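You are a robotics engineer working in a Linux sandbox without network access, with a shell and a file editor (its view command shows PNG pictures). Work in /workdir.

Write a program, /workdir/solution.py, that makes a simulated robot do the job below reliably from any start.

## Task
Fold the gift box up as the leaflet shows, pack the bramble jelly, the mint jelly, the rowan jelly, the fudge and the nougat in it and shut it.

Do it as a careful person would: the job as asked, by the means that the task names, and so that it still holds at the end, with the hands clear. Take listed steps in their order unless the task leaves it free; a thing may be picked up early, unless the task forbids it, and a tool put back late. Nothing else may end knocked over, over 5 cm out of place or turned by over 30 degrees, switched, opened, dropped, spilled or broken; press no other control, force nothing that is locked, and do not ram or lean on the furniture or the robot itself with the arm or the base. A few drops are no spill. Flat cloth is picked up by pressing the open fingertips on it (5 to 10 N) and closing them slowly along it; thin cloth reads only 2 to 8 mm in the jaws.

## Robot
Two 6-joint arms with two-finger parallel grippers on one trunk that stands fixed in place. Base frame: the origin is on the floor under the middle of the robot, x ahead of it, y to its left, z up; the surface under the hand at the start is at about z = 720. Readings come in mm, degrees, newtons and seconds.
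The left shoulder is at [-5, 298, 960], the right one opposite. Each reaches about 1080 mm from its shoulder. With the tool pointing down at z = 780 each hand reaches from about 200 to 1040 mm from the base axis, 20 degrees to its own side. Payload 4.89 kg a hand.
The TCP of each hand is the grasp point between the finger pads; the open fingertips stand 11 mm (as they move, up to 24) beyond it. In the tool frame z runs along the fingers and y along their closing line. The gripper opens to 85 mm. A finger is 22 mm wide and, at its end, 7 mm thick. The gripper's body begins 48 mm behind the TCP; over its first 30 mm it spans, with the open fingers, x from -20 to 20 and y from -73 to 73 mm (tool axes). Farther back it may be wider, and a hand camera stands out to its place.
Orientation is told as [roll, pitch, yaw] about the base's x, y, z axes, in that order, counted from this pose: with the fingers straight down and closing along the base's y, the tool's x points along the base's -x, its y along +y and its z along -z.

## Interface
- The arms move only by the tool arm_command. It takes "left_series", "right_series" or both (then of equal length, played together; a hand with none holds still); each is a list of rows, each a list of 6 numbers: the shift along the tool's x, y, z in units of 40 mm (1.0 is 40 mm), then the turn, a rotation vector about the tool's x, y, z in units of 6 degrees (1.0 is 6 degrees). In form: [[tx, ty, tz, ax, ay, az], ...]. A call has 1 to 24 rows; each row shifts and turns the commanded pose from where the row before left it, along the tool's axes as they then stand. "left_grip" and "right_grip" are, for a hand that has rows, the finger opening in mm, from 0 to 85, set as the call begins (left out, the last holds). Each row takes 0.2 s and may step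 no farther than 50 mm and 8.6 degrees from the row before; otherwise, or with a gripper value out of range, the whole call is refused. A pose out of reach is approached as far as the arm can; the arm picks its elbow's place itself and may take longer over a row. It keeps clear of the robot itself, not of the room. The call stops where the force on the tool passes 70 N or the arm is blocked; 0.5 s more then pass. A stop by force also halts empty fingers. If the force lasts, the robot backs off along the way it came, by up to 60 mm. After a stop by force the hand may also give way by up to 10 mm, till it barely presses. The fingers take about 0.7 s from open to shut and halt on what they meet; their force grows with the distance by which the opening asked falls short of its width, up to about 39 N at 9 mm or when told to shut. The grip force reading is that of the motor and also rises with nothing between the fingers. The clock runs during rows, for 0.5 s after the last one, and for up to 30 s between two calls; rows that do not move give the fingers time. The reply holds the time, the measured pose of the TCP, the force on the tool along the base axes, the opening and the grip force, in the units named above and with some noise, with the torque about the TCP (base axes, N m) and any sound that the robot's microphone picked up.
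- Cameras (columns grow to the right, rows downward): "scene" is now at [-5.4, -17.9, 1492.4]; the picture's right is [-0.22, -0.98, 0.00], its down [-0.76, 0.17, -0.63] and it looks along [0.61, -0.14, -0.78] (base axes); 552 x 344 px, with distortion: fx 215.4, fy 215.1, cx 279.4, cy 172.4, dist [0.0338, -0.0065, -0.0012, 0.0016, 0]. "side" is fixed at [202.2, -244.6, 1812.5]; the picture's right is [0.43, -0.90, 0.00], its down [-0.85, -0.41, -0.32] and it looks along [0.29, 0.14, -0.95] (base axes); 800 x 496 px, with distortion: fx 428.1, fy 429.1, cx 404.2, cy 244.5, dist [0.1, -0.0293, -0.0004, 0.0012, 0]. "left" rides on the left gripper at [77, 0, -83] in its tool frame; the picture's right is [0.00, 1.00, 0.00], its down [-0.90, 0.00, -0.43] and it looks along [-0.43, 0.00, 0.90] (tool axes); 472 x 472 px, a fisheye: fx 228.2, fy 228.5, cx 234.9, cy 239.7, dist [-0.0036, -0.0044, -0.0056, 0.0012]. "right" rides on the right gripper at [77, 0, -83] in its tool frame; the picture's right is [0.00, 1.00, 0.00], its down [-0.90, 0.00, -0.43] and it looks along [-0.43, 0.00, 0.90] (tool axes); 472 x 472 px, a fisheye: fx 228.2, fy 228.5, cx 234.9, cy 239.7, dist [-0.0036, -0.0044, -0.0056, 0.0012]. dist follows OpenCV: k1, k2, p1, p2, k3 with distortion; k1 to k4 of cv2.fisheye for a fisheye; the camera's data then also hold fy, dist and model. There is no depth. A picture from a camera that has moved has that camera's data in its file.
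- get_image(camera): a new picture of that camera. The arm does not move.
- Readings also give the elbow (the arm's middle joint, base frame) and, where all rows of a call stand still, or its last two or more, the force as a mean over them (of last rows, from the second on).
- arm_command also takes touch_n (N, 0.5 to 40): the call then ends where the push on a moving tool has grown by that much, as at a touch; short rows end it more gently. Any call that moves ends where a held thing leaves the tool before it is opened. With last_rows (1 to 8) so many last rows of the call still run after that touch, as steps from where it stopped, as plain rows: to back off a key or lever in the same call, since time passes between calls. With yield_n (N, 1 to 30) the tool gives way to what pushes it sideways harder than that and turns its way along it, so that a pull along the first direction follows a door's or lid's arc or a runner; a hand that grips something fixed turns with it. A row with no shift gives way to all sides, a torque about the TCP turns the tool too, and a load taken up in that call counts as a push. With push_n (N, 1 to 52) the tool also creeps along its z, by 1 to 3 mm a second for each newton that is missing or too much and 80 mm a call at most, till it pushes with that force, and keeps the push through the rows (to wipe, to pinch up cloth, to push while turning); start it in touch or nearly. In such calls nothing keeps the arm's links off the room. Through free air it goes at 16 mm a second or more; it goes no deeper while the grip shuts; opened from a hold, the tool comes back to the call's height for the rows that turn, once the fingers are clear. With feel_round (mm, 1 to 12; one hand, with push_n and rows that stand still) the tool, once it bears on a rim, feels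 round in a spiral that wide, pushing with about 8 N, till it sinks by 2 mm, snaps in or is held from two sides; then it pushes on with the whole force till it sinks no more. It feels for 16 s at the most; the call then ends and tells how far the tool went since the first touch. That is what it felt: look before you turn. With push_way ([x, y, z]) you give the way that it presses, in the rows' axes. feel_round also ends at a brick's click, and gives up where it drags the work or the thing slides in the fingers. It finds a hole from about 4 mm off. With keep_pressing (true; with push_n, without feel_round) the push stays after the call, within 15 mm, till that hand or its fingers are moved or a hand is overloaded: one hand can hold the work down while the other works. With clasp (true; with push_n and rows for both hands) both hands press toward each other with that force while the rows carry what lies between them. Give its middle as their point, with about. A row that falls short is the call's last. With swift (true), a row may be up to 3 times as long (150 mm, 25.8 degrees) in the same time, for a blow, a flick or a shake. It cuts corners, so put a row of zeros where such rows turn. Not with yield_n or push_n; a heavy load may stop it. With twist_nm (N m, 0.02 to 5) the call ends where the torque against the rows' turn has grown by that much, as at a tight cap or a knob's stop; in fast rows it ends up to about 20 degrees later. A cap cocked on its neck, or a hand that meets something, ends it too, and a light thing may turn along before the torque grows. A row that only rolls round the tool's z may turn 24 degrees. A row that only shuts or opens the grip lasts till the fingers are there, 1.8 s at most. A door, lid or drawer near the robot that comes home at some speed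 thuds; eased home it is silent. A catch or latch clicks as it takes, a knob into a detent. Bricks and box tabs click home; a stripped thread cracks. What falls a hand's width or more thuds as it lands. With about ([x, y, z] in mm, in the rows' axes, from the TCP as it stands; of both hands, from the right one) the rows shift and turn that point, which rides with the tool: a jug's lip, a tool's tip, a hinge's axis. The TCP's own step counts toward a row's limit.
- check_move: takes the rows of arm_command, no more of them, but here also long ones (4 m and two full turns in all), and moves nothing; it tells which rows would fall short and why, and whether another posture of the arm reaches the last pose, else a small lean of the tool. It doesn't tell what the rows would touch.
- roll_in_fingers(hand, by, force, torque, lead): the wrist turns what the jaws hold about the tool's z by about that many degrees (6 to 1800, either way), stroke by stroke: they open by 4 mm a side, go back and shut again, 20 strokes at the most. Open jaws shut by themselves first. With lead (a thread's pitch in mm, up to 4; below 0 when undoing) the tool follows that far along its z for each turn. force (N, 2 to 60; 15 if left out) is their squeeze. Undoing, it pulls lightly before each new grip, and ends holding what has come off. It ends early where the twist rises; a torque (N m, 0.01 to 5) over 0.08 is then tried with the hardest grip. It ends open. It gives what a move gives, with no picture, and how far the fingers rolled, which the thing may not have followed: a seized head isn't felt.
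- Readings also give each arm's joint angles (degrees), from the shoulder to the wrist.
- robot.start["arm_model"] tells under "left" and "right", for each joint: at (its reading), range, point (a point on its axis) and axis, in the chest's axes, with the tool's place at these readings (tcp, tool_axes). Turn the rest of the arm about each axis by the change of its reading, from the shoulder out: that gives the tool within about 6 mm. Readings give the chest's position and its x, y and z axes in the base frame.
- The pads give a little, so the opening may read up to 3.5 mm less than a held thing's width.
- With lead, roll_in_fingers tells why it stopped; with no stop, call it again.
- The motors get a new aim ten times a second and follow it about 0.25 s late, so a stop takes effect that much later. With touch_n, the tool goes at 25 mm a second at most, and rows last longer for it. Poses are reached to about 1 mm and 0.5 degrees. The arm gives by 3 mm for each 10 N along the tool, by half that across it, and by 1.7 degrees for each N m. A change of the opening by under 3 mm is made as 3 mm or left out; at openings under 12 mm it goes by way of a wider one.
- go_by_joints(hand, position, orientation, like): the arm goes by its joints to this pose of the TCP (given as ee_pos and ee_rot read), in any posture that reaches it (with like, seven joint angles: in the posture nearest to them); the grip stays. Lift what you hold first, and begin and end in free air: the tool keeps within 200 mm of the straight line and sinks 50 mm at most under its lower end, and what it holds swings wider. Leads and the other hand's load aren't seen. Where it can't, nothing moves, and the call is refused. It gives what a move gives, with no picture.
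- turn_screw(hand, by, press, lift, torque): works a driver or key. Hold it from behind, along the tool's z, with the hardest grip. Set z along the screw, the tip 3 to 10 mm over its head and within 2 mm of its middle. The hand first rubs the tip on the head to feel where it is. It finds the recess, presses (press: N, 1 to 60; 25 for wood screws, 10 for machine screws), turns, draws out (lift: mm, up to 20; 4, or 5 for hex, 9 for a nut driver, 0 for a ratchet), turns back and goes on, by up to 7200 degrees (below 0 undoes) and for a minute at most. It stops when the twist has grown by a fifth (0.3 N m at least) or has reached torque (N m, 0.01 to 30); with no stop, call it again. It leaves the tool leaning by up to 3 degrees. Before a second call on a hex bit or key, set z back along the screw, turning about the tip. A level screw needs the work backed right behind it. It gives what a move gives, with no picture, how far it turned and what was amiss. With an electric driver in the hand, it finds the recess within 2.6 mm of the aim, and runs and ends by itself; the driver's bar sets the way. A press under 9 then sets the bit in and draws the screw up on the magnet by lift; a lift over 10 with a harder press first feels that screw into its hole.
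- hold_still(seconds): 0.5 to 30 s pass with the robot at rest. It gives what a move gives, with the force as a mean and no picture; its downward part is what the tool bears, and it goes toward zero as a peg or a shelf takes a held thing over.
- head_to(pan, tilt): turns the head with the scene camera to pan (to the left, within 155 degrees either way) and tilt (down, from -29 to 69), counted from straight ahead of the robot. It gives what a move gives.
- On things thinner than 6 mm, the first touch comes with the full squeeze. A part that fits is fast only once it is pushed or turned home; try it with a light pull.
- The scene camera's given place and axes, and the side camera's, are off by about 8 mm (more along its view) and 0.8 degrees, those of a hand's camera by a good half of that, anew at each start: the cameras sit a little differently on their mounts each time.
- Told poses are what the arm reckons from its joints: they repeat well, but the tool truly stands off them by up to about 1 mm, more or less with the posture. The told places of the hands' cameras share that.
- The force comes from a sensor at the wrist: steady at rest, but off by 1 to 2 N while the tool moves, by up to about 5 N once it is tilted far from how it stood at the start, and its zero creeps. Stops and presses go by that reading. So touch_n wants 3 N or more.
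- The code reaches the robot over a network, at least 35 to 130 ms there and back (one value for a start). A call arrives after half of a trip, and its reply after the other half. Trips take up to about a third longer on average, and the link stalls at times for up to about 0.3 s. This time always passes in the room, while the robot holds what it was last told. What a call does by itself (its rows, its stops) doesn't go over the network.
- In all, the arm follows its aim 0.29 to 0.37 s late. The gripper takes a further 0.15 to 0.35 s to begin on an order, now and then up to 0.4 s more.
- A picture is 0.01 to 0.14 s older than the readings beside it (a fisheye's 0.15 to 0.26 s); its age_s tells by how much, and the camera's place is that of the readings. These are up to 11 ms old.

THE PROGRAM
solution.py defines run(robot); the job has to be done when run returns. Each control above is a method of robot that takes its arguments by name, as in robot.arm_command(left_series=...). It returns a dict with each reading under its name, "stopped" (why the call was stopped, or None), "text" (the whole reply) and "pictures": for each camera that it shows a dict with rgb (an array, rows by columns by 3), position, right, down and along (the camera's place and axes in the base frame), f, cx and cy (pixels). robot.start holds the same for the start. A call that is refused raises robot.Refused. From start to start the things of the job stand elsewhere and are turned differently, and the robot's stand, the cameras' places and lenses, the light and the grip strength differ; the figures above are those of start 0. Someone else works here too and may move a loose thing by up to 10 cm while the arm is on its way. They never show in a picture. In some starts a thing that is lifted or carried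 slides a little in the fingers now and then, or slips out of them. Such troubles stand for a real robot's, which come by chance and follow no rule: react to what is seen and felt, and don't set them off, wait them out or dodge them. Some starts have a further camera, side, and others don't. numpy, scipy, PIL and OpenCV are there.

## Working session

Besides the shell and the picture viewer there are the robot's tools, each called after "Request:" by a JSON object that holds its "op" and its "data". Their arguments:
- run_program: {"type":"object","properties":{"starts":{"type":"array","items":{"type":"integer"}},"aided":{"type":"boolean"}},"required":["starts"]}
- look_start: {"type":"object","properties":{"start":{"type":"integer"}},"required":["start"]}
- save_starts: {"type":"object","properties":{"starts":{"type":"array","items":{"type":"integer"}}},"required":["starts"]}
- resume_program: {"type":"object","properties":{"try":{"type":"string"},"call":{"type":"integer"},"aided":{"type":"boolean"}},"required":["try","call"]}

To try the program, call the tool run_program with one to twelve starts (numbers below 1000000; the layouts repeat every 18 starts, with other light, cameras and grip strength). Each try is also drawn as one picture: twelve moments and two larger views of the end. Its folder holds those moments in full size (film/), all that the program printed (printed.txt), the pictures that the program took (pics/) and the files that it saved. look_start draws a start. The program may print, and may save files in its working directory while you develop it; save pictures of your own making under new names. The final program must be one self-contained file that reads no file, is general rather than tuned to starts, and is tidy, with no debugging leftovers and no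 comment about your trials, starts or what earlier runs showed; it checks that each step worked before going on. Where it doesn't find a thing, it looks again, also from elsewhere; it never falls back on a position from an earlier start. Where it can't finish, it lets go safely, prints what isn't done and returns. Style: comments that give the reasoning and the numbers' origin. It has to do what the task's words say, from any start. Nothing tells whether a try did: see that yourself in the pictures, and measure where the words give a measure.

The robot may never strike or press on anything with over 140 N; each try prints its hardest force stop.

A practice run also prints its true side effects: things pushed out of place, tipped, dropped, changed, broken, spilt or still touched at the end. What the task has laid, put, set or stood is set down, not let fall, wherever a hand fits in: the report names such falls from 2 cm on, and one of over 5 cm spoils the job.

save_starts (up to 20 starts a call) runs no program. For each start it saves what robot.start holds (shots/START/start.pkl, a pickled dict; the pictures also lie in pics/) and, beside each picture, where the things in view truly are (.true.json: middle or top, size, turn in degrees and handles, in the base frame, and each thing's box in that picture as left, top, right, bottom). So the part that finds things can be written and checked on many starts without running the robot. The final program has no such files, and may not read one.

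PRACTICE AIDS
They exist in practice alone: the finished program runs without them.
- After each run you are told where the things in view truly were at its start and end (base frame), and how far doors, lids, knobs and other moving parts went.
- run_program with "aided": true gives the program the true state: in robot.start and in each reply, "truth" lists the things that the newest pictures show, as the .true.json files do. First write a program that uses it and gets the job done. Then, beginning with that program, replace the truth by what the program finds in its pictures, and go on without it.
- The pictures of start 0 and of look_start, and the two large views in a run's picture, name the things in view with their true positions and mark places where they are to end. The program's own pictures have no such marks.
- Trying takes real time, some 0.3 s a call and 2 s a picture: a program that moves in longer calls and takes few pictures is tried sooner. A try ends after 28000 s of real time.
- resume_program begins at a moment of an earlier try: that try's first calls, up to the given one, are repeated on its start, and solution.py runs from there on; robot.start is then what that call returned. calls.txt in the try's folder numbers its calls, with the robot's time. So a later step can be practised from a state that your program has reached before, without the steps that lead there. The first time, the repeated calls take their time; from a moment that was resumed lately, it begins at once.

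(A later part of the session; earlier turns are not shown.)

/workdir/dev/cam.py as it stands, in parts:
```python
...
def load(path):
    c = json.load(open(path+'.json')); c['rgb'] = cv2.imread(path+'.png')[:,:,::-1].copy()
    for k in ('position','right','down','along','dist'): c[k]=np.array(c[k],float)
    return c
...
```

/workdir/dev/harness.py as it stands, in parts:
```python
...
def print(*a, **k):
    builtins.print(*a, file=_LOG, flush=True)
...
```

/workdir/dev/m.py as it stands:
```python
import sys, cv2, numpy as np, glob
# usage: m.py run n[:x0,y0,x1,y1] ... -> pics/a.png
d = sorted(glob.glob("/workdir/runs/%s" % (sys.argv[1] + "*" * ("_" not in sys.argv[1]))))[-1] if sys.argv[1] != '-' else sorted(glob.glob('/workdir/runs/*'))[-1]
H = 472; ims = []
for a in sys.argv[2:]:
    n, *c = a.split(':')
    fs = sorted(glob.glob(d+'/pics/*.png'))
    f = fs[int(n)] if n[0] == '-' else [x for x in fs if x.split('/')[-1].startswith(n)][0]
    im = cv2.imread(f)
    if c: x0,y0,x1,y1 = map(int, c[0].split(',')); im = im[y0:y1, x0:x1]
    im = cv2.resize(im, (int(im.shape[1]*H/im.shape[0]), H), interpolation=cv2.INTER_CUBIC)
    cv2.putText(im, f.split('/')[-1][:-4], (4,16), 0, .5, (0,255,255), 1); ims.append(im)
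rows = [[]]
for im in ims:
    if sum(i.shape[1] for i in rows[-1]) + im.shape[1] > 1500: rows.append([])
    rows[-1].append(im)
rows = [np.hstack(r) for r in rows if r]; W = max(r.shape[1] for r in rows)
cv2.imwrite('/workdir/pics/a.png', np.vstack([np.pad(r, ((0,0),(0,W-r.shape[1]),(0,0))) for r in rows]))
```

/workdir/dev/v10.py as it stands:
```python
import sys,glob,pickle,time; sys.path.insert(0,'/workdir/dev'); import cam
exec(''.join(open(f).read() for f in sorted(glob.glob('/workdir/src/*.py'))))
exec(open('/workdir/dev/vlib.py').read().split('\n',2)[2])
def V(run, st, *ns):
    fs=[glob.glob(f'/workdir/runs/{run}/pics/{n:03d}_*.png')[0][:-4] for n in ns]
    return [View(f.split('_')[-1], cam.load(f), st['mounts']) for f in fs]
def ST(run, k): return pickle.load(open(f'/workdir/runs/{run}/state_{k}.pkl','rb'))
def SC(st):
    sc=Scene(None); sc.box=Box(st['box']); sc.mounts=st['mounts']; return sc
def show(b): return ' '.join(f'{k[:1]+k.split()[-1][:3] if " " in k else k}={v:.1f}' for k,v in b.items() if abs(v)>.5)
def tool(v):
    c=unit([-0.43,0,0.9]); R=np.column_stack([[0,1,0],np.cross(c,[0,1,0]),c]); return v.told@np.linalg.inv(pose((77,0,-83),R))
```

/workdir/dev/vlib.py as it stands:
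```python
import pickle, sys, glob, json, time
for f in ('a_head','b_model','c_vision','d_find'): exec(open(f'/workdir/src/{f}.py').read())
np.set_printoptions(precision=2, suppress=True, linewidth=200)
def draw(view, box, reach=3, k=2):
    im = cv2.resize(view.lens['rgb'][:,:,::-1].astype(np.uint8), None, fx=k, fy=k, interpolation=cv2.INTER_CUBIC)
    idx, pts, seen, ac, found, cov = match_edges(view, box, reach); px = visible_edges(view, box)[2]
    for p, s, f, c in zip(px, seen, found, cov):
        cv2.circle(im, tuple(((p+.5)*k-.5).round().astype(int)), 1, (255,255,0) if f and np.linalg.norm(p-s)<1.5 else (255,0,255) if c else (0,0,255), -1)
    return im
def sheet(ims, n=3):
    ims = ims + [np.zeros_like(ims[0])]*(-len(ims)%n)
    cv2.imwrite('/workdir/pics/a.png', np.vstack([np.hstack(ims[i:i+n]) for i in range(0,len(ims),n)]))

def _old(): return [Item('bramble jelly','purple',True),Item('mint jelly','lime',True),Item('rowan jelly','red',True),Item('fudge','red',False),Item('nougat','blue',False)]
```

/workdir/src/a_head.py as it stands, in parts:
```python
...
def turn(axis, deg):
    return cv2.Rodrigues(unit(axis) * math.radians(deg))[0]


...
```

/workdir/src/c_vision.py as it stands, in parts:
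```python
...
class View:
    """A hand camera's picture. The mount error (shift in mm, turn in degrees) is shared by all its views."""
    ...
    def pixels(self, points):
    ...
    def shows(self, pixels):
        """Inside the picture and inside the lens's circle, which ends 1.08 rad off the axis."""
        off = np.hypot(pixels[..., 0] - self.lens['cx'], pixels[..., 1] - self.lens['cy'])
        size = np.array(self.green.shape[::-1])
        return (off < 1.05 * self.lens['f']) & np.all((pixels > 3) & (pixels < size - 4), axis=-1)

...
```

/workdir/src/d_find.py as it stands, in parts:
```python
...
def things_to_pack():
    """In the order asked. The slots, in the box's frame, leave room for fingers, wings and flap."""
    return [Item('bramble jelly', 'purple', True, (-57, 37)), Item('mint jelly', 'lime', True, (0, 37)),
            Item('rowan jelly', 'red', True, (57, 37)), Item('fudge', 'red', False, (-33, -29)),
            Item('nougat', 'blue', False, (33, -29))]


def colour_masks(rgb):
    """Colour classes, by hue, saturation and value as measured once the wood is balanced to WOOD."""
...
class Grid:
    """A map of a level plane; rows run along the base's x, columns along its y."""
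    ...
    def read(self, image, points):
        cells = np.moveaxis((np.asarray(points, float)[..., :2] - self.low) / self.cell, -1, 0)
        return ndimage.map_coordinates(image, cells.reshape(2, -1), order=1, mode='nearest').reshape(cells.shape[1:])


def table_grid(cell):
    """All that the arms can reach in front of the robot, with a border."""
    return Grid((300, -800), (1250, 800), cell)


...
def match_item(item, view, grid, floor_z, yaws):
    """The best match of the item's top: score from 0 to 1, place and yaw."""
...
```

```bash
cd /workdir && python3 dev/m.py 050_start2 -12 -11 -10 -9 -2 -1; cat shots/2/pics/*scene*.true.json | head -c 3500; ls shots/2/pics
```

```text
{"time_s": 0.0, "things": [{"name": "gift box", "centre": [683.0, 30.0, 721.0], "size": [193.0, 173.0, 3.0], "yaw": -25.0, "tilt": 0, "foot_top_z": [720.0, 723.0], "box": [291, 167, 353, 216]}, {"name": "bramble jelly", "centre": [578.0, -177.0, 741.0], "size": [43.0, 43.0, 42.0], "yaw": 86.0, "tilt": 0, "foot_top_z": [720.0, 762.0], "box": [370, 211, 385, 227]}, {"name": "gift box inside", "top": [684.0, 32.0, 723.0], "size": [166.0, 136.0], "yaw": -25.0}, {"name": "mint jelly", "centre": [781.0, -275.0, 741.0], "size": [43.0, 43.0, 42.0], "yaw": 36.0, "tilt": 0, "foot_top_z": [720.0, 762.0], "box": [396, 176, 411, 189]}, {"name": "rowan jelly", "centre": [686.0, -231.0, 741.0], "size": [43.0, 43.0, 42.0], "yaw": -153.0, "tilt": 0, "foot_top_z": [720.0, 762.0], "box": [384, 192, 400, 206]}, {"name": "fudge", "centre": [645.0, 425.0, 732.0], "size": [70.0, 42.0, 24.0], "yaw": -27.0, "tilt": 0, "foot_top_z": [720.0, 744.0], "box": [218, 168, 237, 184]}, {"name": "nougat", "centre": [960.0, 438.0, 732.0], "size": [70.0, 42.0, 24.0], "yaw": -96.0, "tilt": 0, "foot_top_z": [720.0, 744.0],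 "box": [242, 128, 258, 137]}, {"name": "gift box left lid wing", "centre": [676.0, 279.0, 721.0], "handles": [[667.0, 296.0, 721.0]], "moves": "turns", "axis": [0.42, 0.91, 0.0], "pivot": [693.0, 268.0, 721.0], "now": 0.0, "shut_open": [90.0, 0.0], "box": [250, 169, 280, 187]}, {"name": "gift box lid flap", "centre": [819.0, 322.0, 721.0], "handles": [[825.0, 334.0, 721.0]], "moves": "turns", "axis": [0.91, -0.42, 0.0], "pivot": [810.0, 303.0, 721.0], "now": 0.0, "shut_open": [90.0, 0.0], "box": [249, 145, 279, 168]}, {"name": "gift box lid", "centre": [776.0, 229.0, 721.0], "moves": "turns", "axis": [0.91, -0.42, 0.0], "pivot": [742.0, 155.0, 721.0], "now": 0.0, "shut_open": [90.0, 0.0], "box": [253, 148, 307, 186]}, {"name": "gift box left back ear", "centre": [620.0, 183.0, 721.0], "handles": [[639.0, 199.0, 721.0]], "moves": "turns", "axis": [0.91, -0.42, 0.0], "pivot": [607.0, 158.0, 721.0], "now": 0.0, "shut_open": [90.0, 0.0], "box": [274, 187, 291, 201]}, {"name": "gift box inner wall", "centre": [612.0, -123.0, 721.0], "handles": [[605.0, -139.0, 721.0]], "moves": "turns", "axis": [-0.91, 0.42, 0.0], "pivot": [622.0, -101.0, 721.0], "now": -0.0, "shut_open": [90.0, 0.0], "box": [342, 193, 377, 232]}, {"name": "gift box wall top", "centre": [624.0, -98.0, 721.0], "moves": "turns", "axis": [-0.91, 0.42, 0.0], "pivot": [625.0, -94.0, 721.0], "now": -0.0, "shut_open": [90.0, 0.0], "box": [340, 192, 366, 224]}, {"name": "gift box front wall", "centre": [636.0, -72.0, 721.0], "moves": "turns", "axis": [-0.91, 0.42, 0.0], "pivot": [647.0, -48.0, 721.0], "now": -0.0, "shut_open": [90.0, 0.0], "box": [328, 186, 365, 224]}, {"name": "gift box back wall", "centre": [731.0, 132.0, 721.0], "moves": "turns", "axis": [0.91, -0.42, 0.0], "pivot": [720.0, 109.0, 721.0], "now":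 -0.0, "shut_open": [90.0, 0.0], "box": [281, 162, 318, 193]}, {"name": "gift box left front ear", "centre": [525.0, -20.0, 721.0], "handles": [[525.0, -45.0, 721.0]], "moves": "turns", "axis": [-0.91, 0.42, 0.0], "pivot": [537.0, 7.0, 721.0], "now": -0.0, "shut_open": [90.0, 0.0], "box": [319, 216, 340, 232]}]}000_left.json
000_left.png
000_left.true.json
000_right.json
000_right.png
000_right.true.json
000_scene.json
000_scene.png
000_scene.true.json
000_side.json
000_side.png
000_side.true.json
```

View /workdir/pics/a.png

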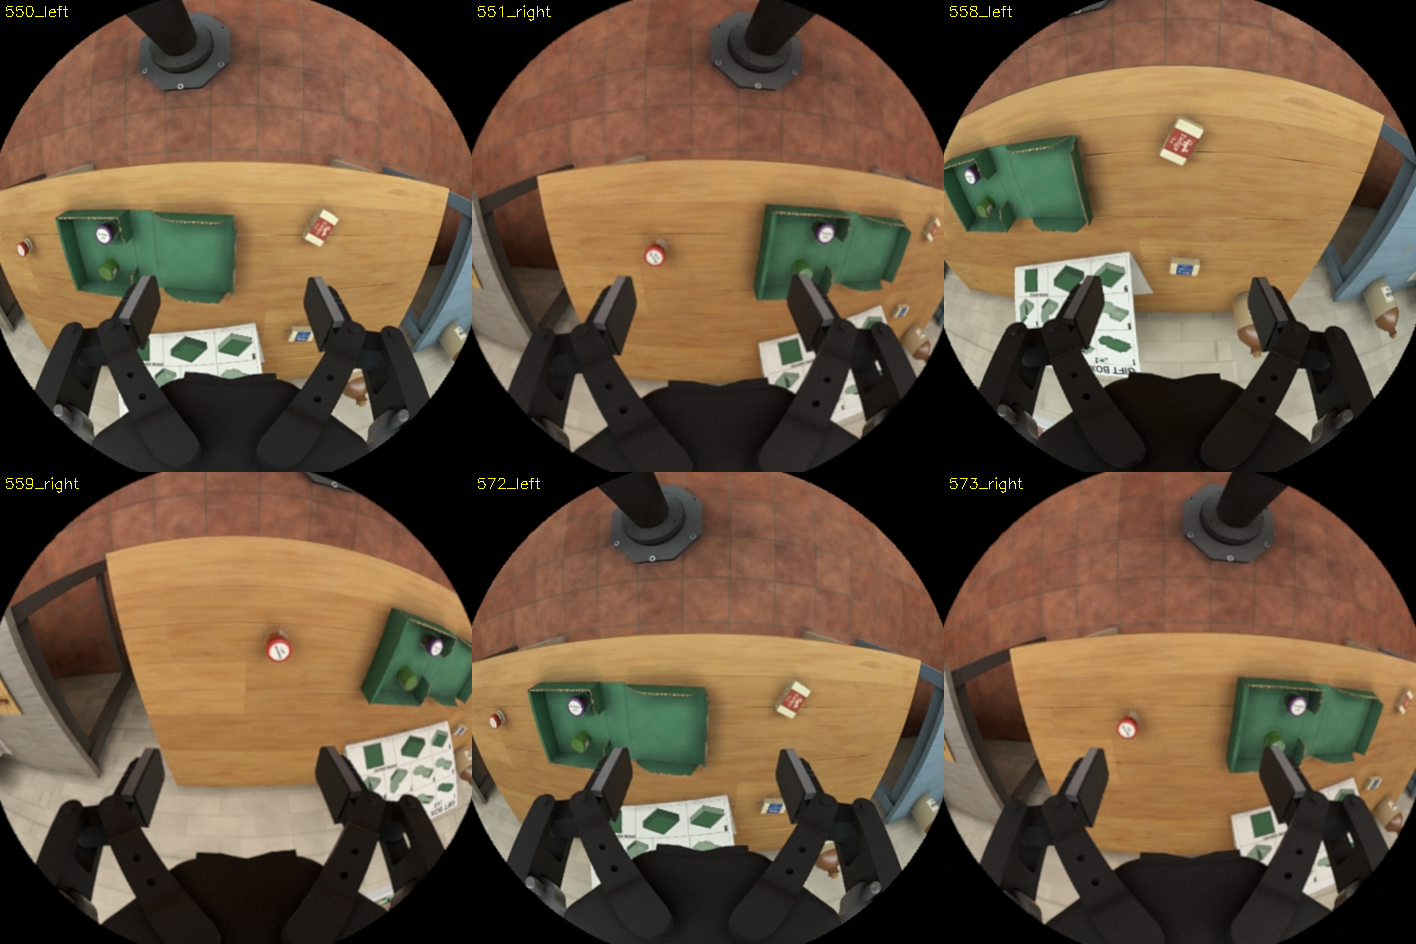

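```bash
cd /workdir && python3 dev/m.py 050_start2 510:100,60,380,340 518 519:200,150,472,422 526 527:0,120,240,360 528:232,120,472,360
```

```text
(no output)
```

View /workdir/pics/a.png

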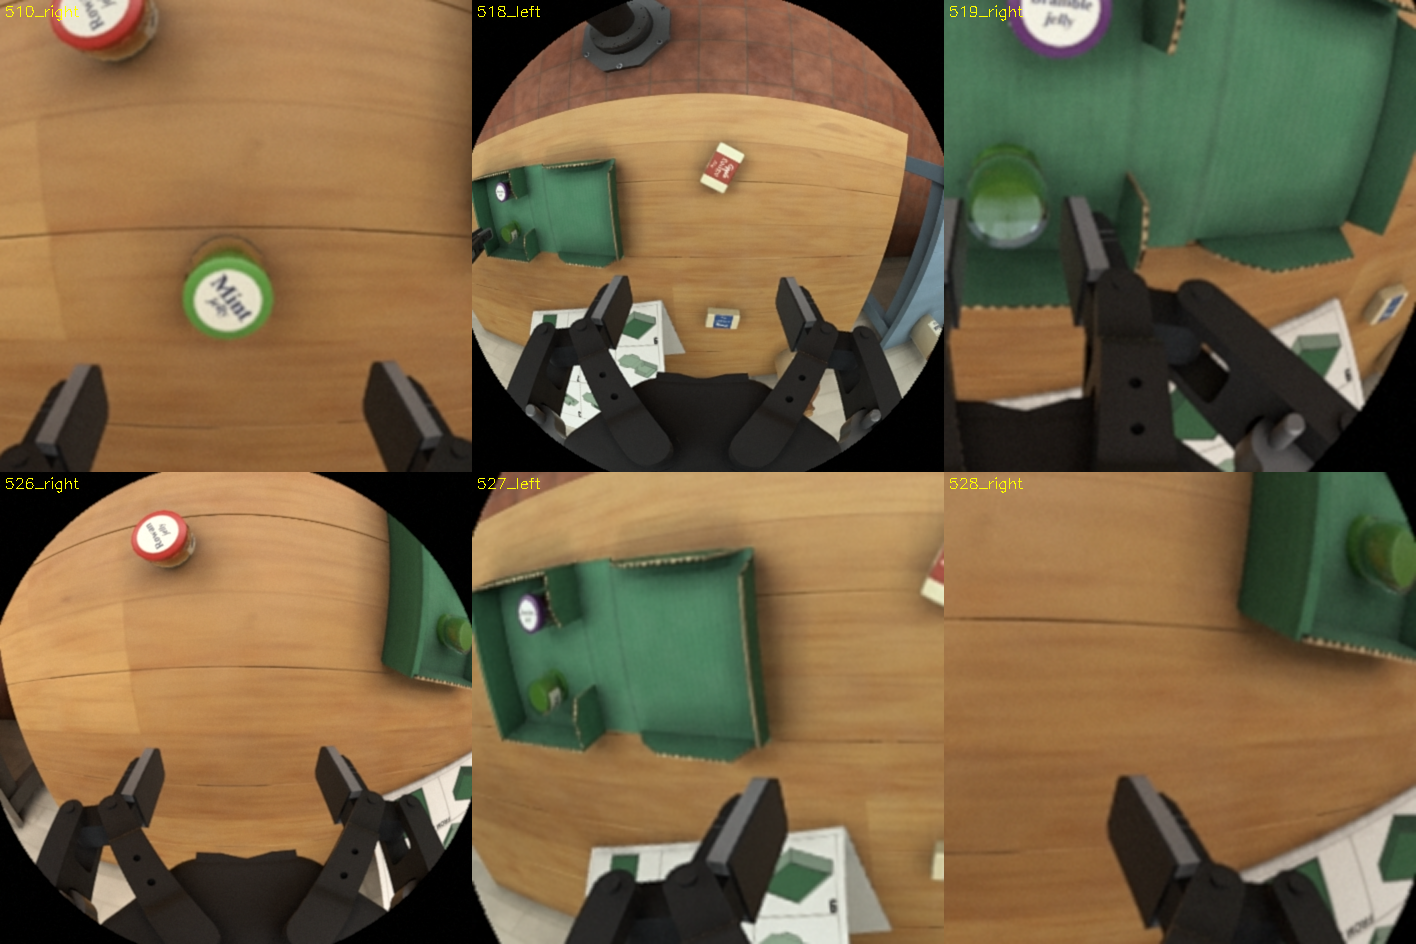

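```bash
cd /workdir && cp -r src dev/src_050
python3 - <<'E'
import pickle
s=pickle.load(open('shots/2/start.pkl','rb'))
for j in s['arm_model']['left'].items(): print(str(j)[:900])
E
python3 dev/m.py 050_start14 -1 >/dev/null; ls runs/050_start14/pics | grep png | sed -n '/^5[0-4]/p' | tr '\n' ' '; grep -n "spot\[4[78]" runs/050_start14/log.txt | cut -c1-120
```

```text
('at', [-7.92, 17.78, 0.0, 94.96, 112.69, 90.0, -7.92])
('range', [[-170.0, 170.0], [-95.0, 112.0], [0.0, 0.0], [2.0, 164.0], [-66.0, 273.0], [-170.0, 170.0], [-175.0, 175.0]])
('point', [[60.0, 420.0, 0.0], [79.0, 283.3, 0.0], [79.0, 283.3, 0.0], [189.5, 430.9, 404.7], [547.6, 480.7, 253.2], [565.1, 354.9, 253.2], [664.1, 368.7, 153.1]])
('axis', [[0.0, 0.0, -1.0], [-0.1377, 0.9905, 0.0], [0.0, 0.0, 0.0], [-0.1377, 0.9905, 0.0], [0.1377, -0.9905, 0.0], [0.9905, 0.1377, -0.0008], [0.0008, 0.0002, 1.0]])
('slides', [False, False, False, False, False, False, False])
('tcp', [664.0, 368.7, 11.1])
('tool_axes', [[-1.0, 0.0, 0.0008], [0.0, 1.0, -0.0002], [-0.0008, -0.0002, -1.0]])
501_right.png 506_left.png 516_left.png 517_right.png 526_left.png 527_left.png 528_right.png 535_right.png 536_left.png 537_right.png 545_left.png 546_right.png 100:   spot[473] fud NOT SEEN truth {'name': 'fudge', 'centre': [699.0, -145.0, 735.0], 'size': [70.0, 42.0, 24.0], 'yaw
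103:   spot[482] fud NOT SEEN truth {'name': 'fudge', 'centre': [699.0, -145.0, 735.0], 'size': [70.0, 42.0, 24.0], 'yaw
```

```bash
cd /workdir && sed -n 92,108p runs/050_start14/log.txt | cut -c1-200; python3 dev/m.py 050_start14 516 526 535 536 545
```

```text
== 11 pack the fudge: call 449 t=856
   spot[454] fud at [663. 339.] err [-1.  2.] 0 z732.0
   hold[459] fud y-45 l0 w=41.2 g=5.8 z=747.4 F[ 0.6 -0.1  0.7]
   hold[460] fud y-45 l0 w=41.2 g=5.9 z=827.4 F[ 0.8  0.2 -0.3]
   hold[461] fud y-45 l0 w=41.2 g=6.0 z=827.3 F[ 1.   0.1 -0.6]
[464] t=880 pack:1025 0.58 box 732.0 -111.3 719.5 0.8 (err -2.0 0.7 -0.2) FL=79
   [466] pack:1028>set_down:986 stopped in row 9 (left hand): TOUCH
   hold[466] fud y-45 l0 w=41.2 g=6.3 z=750.5 F[ 0.4 -0.1  1.1]
   spot[473] fud NOT SEEN truth {'name': 'fudge', 'centre': [699.0, -145.0, 735.0], 'size': [70.0, 42.0, 24.0], 'yaw': -89.0, 'tilt': 0, 'foot_top_z': [723.0, 747.0]}
TROUBLE pack the fudge : the fudge does not stand where it was put ['pack:1028', 'set_down:995']
   TT[475]  LS=89.7 RS=89.7 LFE=89.6 RFE=89.6 LBE=87.8 RBE=84.9 FW=89.5 WT=94.3 IW=84.9 lF[0.8 0.3 0. ] rF[ 1.  -0.7 -0.7]
   spot[482] fud NOT SEEN truth {'name': 'fudge', 'centre': [699.0, -145.0, 735.0], 'size': [70.0, 42.0, 24.0], 'yaw': -89.0, 'tilt': 0, 'foot_top_z': [723.0, 747.0]}
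TROUBLE pack the fudge : the fudge is no longer where it was ['pack:1015', 'pick:963']
   TT[484]  LS=89.7 RS=89.7 LFE=89.6 RFE=89.6 LBE=87.8 RBE=84.9 FW=89.5 WT=94.3 IW=84.9 lF[1.  0.2 0.5] rF[ 0.6 -0.9 -1. ]
   spot[492] fud at [ 697. -143.] err [-2.  2.] -1 z735.0
   spot[496] fud at [ 697. -145.] err [-2.  0.] -1 z735.0
   hold[501] fud y-90 l0 w=41.2 g=5.9 z=750.4 F[ 1.1 -0.8  0.1]
```

View /workdir/pics/a.png

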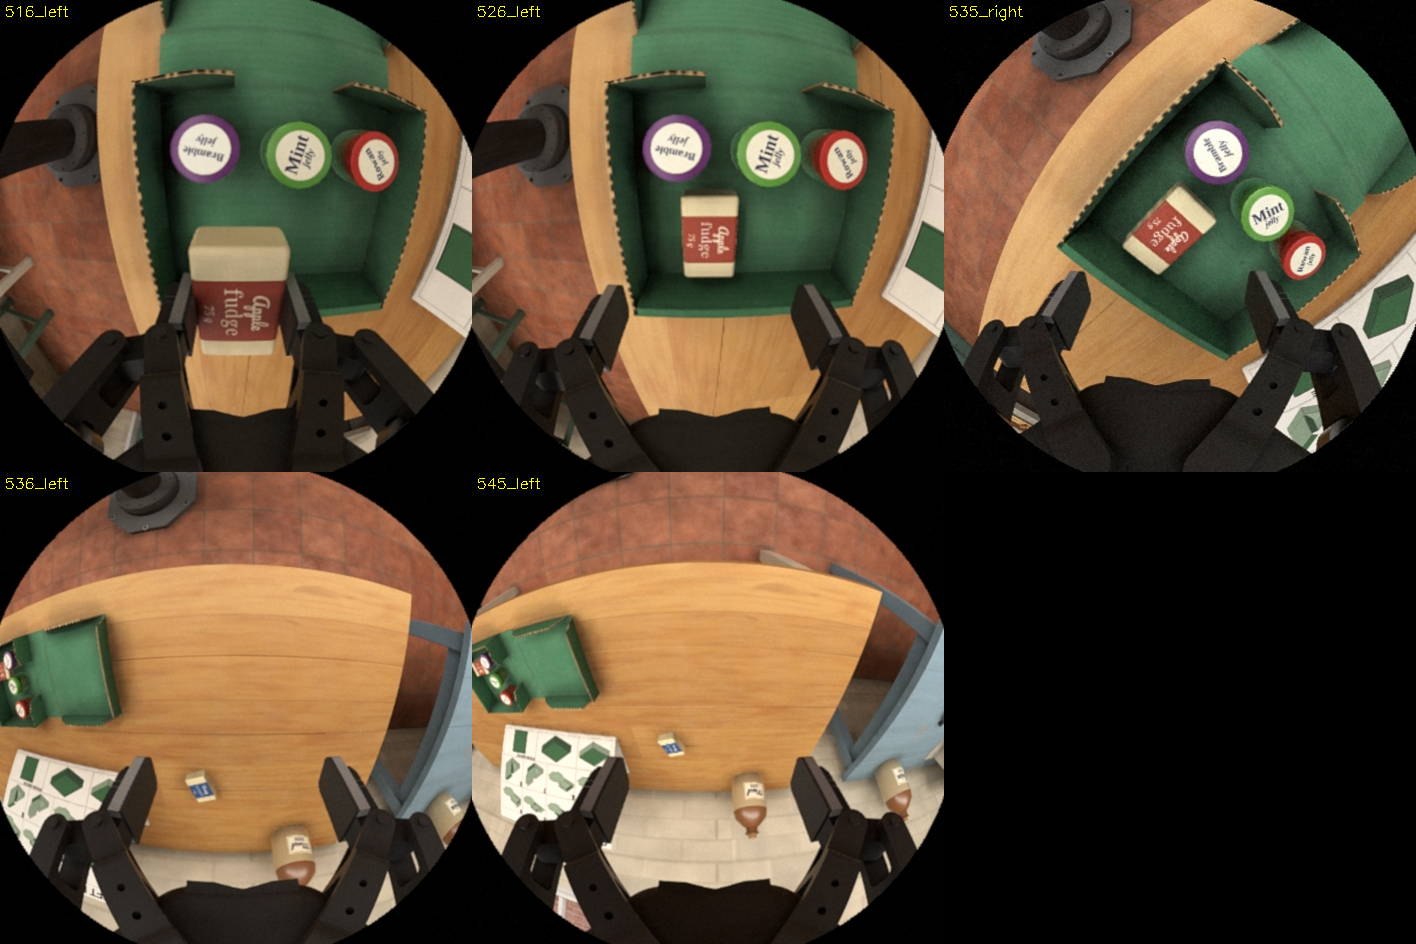

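```bash
cd /workdir && cat > /tmp/t.py <<'E'
exec(open('/workdir/dev/v10.py').read())
st=ST('050_start14',11)
v,=V('050_start14',st,526)
it=things_to_pack()[3]
print(match_item(it,v,table_grid(3),721,range(0,180,15)))
print(match_item(it,v,Grid((640,-205),(760,-85),1),721,range(80,100,2)))
hsv=cv2.cvtColor(v.balanced/np.float32(255),cv2.COLOR_RGB2HSV)
for p in [(238,205),(238,268),(238,220),(222,250),(238,194),(205,130),(295,135)]: print(p,hsv[p[1],p[0]], v.balanced[p[1],p[0]], v.lens['rgb'][p[1],p[0]])
m=colour_masks(v.balanced)
cv2.imwrite('/workdir/pics/a.png',np.hstack([np.clip(v.balanced[...,::-1],0,255),np.dstack([m['pale'],m['card'],m['red']])*255]).astype(np.uint8))
E
python3 /tmp/t.py
```

```text
(0.3102125823497772, array([ 696., -143.]), 90.0)
(0.28606921434402466, array([ 697., -144.]), 90.0)
(238, 205) [42.08  0.3   0.89] [226.88 206.49 158.6 ] [220 198 155]
(238, 268) [42.69  0.3   0.87] [222.75 203.36 155.53] [216 195 152]
(238, 220) [10.    0.65  0.64] [163.97  75.09  57.3 ] [159  72  56]
(222, 250) [9.76 0.62 0.66] [167.06  80.3   63.44] [162  77  62]
(238, 194) [52.3   0.44  0.24] [61.88 58.4  34.79] [60 56 34]
(205, 130) [48.43  0.15  1.02] [260.91 253.41 222.05] [253 243 217]
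(295, 135) [42.97  0.16  0.85] [217.59 207.53 182.14] [211 199 178]
```

View /workdir/pics/a.png

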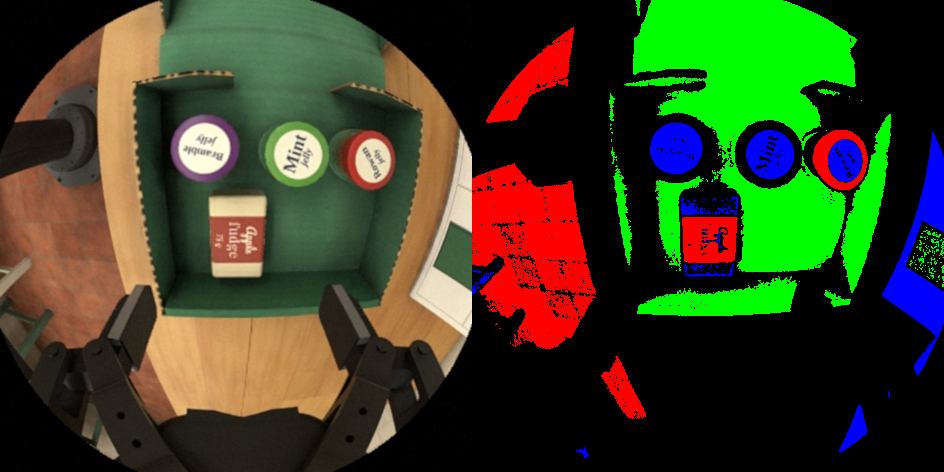

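```bash
cd /workdir && cat > /tmp/t.py <<'E'
exec(open('/workdir/dev/v10.py').read())
from multiprocessing import Pool
import os
def one(run):
    st=ST(run,2); out=[]
    fs=sorted(glob.glob(f'/workdir/runs/{run}/pics/*t.png'))
    for f in fs[::3]:
        v=View(f[:-4].split('_')[-1], cam.load(f[:-4]), st['mounts'])
        hsv=cv2.cvtColor(v.balanced/np.float32(255),cv2.COLOR_RGB2HSV)
        for it in things_to_pack()[3:]:
            s,p,y=match_item(it,v,table_grid(3),721,range(0,180,15))
            if s>0.25:
                pts=np.array([(a,b,0) for a in(-29,-25,25,29) for b in (-10,0,10)])@turn(Z,y).T+(*p,745)
                c=np.median(v.read(hsv,v.pixels(pts)[None])[0],axis=0); out.append((0,s,*c))
        pts=np.array([(st['edge']+d,y,720) for d in(15,25,35) for y in range(-500,500,20)]); px=v.pixels(pts); px=px[v.shows(px)]
        if len(px)>30:
            c=v.read(hsv,px[None])[0]; c=c[(c[:,0]>20)&(c[:,0]<50)&(c[:,2]>.5)]
            if len(c)>20: out.append((1,0,np.percentile(c[:,0],90),np.percentile(c[:,1],10),np.median(c[:,2])))
    return run,np.array(out)
np.set_printoptions(precision=2,suppress=True)
print(os.cpu_count())
with Pool(8) as P:
    for run,o in P.map(one,[os.path.basename(d) for d in sorted(glob.glob('/workdir/runs/050_*')+glob.glob('/workdir/runs/047_start0')+glob.glob('/workdir/runs/047_start11'))]):
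        a=o[o[:,0]==0]; b=o[o[:,0]==1]
        print(run,len(a),'cream h',np.percentile(a[:,2],[2,50,98]),'s',np.percentile(a[:,3],[2,50,98]),'v',np.percentile(a[:,4],[2,50]),'| edge wood h',np.percentile(b[:,2],[50,98]),'s',np.percentile(b[:,3],[2,50]))
E
time python3 /tmp/t.py
```

```text
2
047_start0 23 cream h [28.32 45.99 49.75] s [0.17 0.23 0.35] v [0.81 1.  ] | edge wood h [33.79 36.5 ] s [0.32 0.48]
047_start11 24 cream h [20.22 43.89 51.12] s [0.2  0.27 0.39] v [0.56 1.02] | edge wood h [33.89 35.98] s [0.42 0.48]
050_start1 39 cream h [23.09 43.6  74.67] s [0.14 0.27 0.41] v [0.64 0.93] | edge wood h [33.51 35.31] s [0.42 0.47]
050_start14 30 cream h [27.68 47.19 80.05] s [0.15 0.23 0.36] v [0.62 0.97] | edge wood h [33.95 37.08] s [0.4  0.46]
050_start15 31 cream h [14.62 45.01 97.15] s [0.11 0.23 0.55] v [0.61 0.96] | edge wood h [33.91 35.76] s [0.41 0.46]
050_start16 37 cream h [22.18 44.1  92.6 ] s [0.16 0.24 0.46] v [0.66 1.  ] | edge wood h [33.53 38.05] s [0.37 0.47]
050_start2 29 cream h [16.74 42.89 49.92] s [0.2  0.25 0.55] v [0.61 0.99] | edge wood h [33.71 35.46] s [0.39 0.48]
050_start4 41 cream h [24.06 45.45 55.57] s [0.16 0.22 0.4 ] v [0.53 0.96] | edge wood h [33.74 34.99] s [0.43 0.46]
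050_start6 31 cream h [17.72 45.4  70.01] s [0.17 0.24 0.48] v [0.59 0.98] | edge wood h [33.57 36.61] s [0.41 0.47]
050_start9 42 cream h [24.4  43.54 48.27] s [0.22 0.26 0.39] v [0.58 1.  ] | edge wood h [34.17 35.71] s [0.43 0.46]
real	1m34.493s
user	3m3.333s
sys	0m1.179s
```

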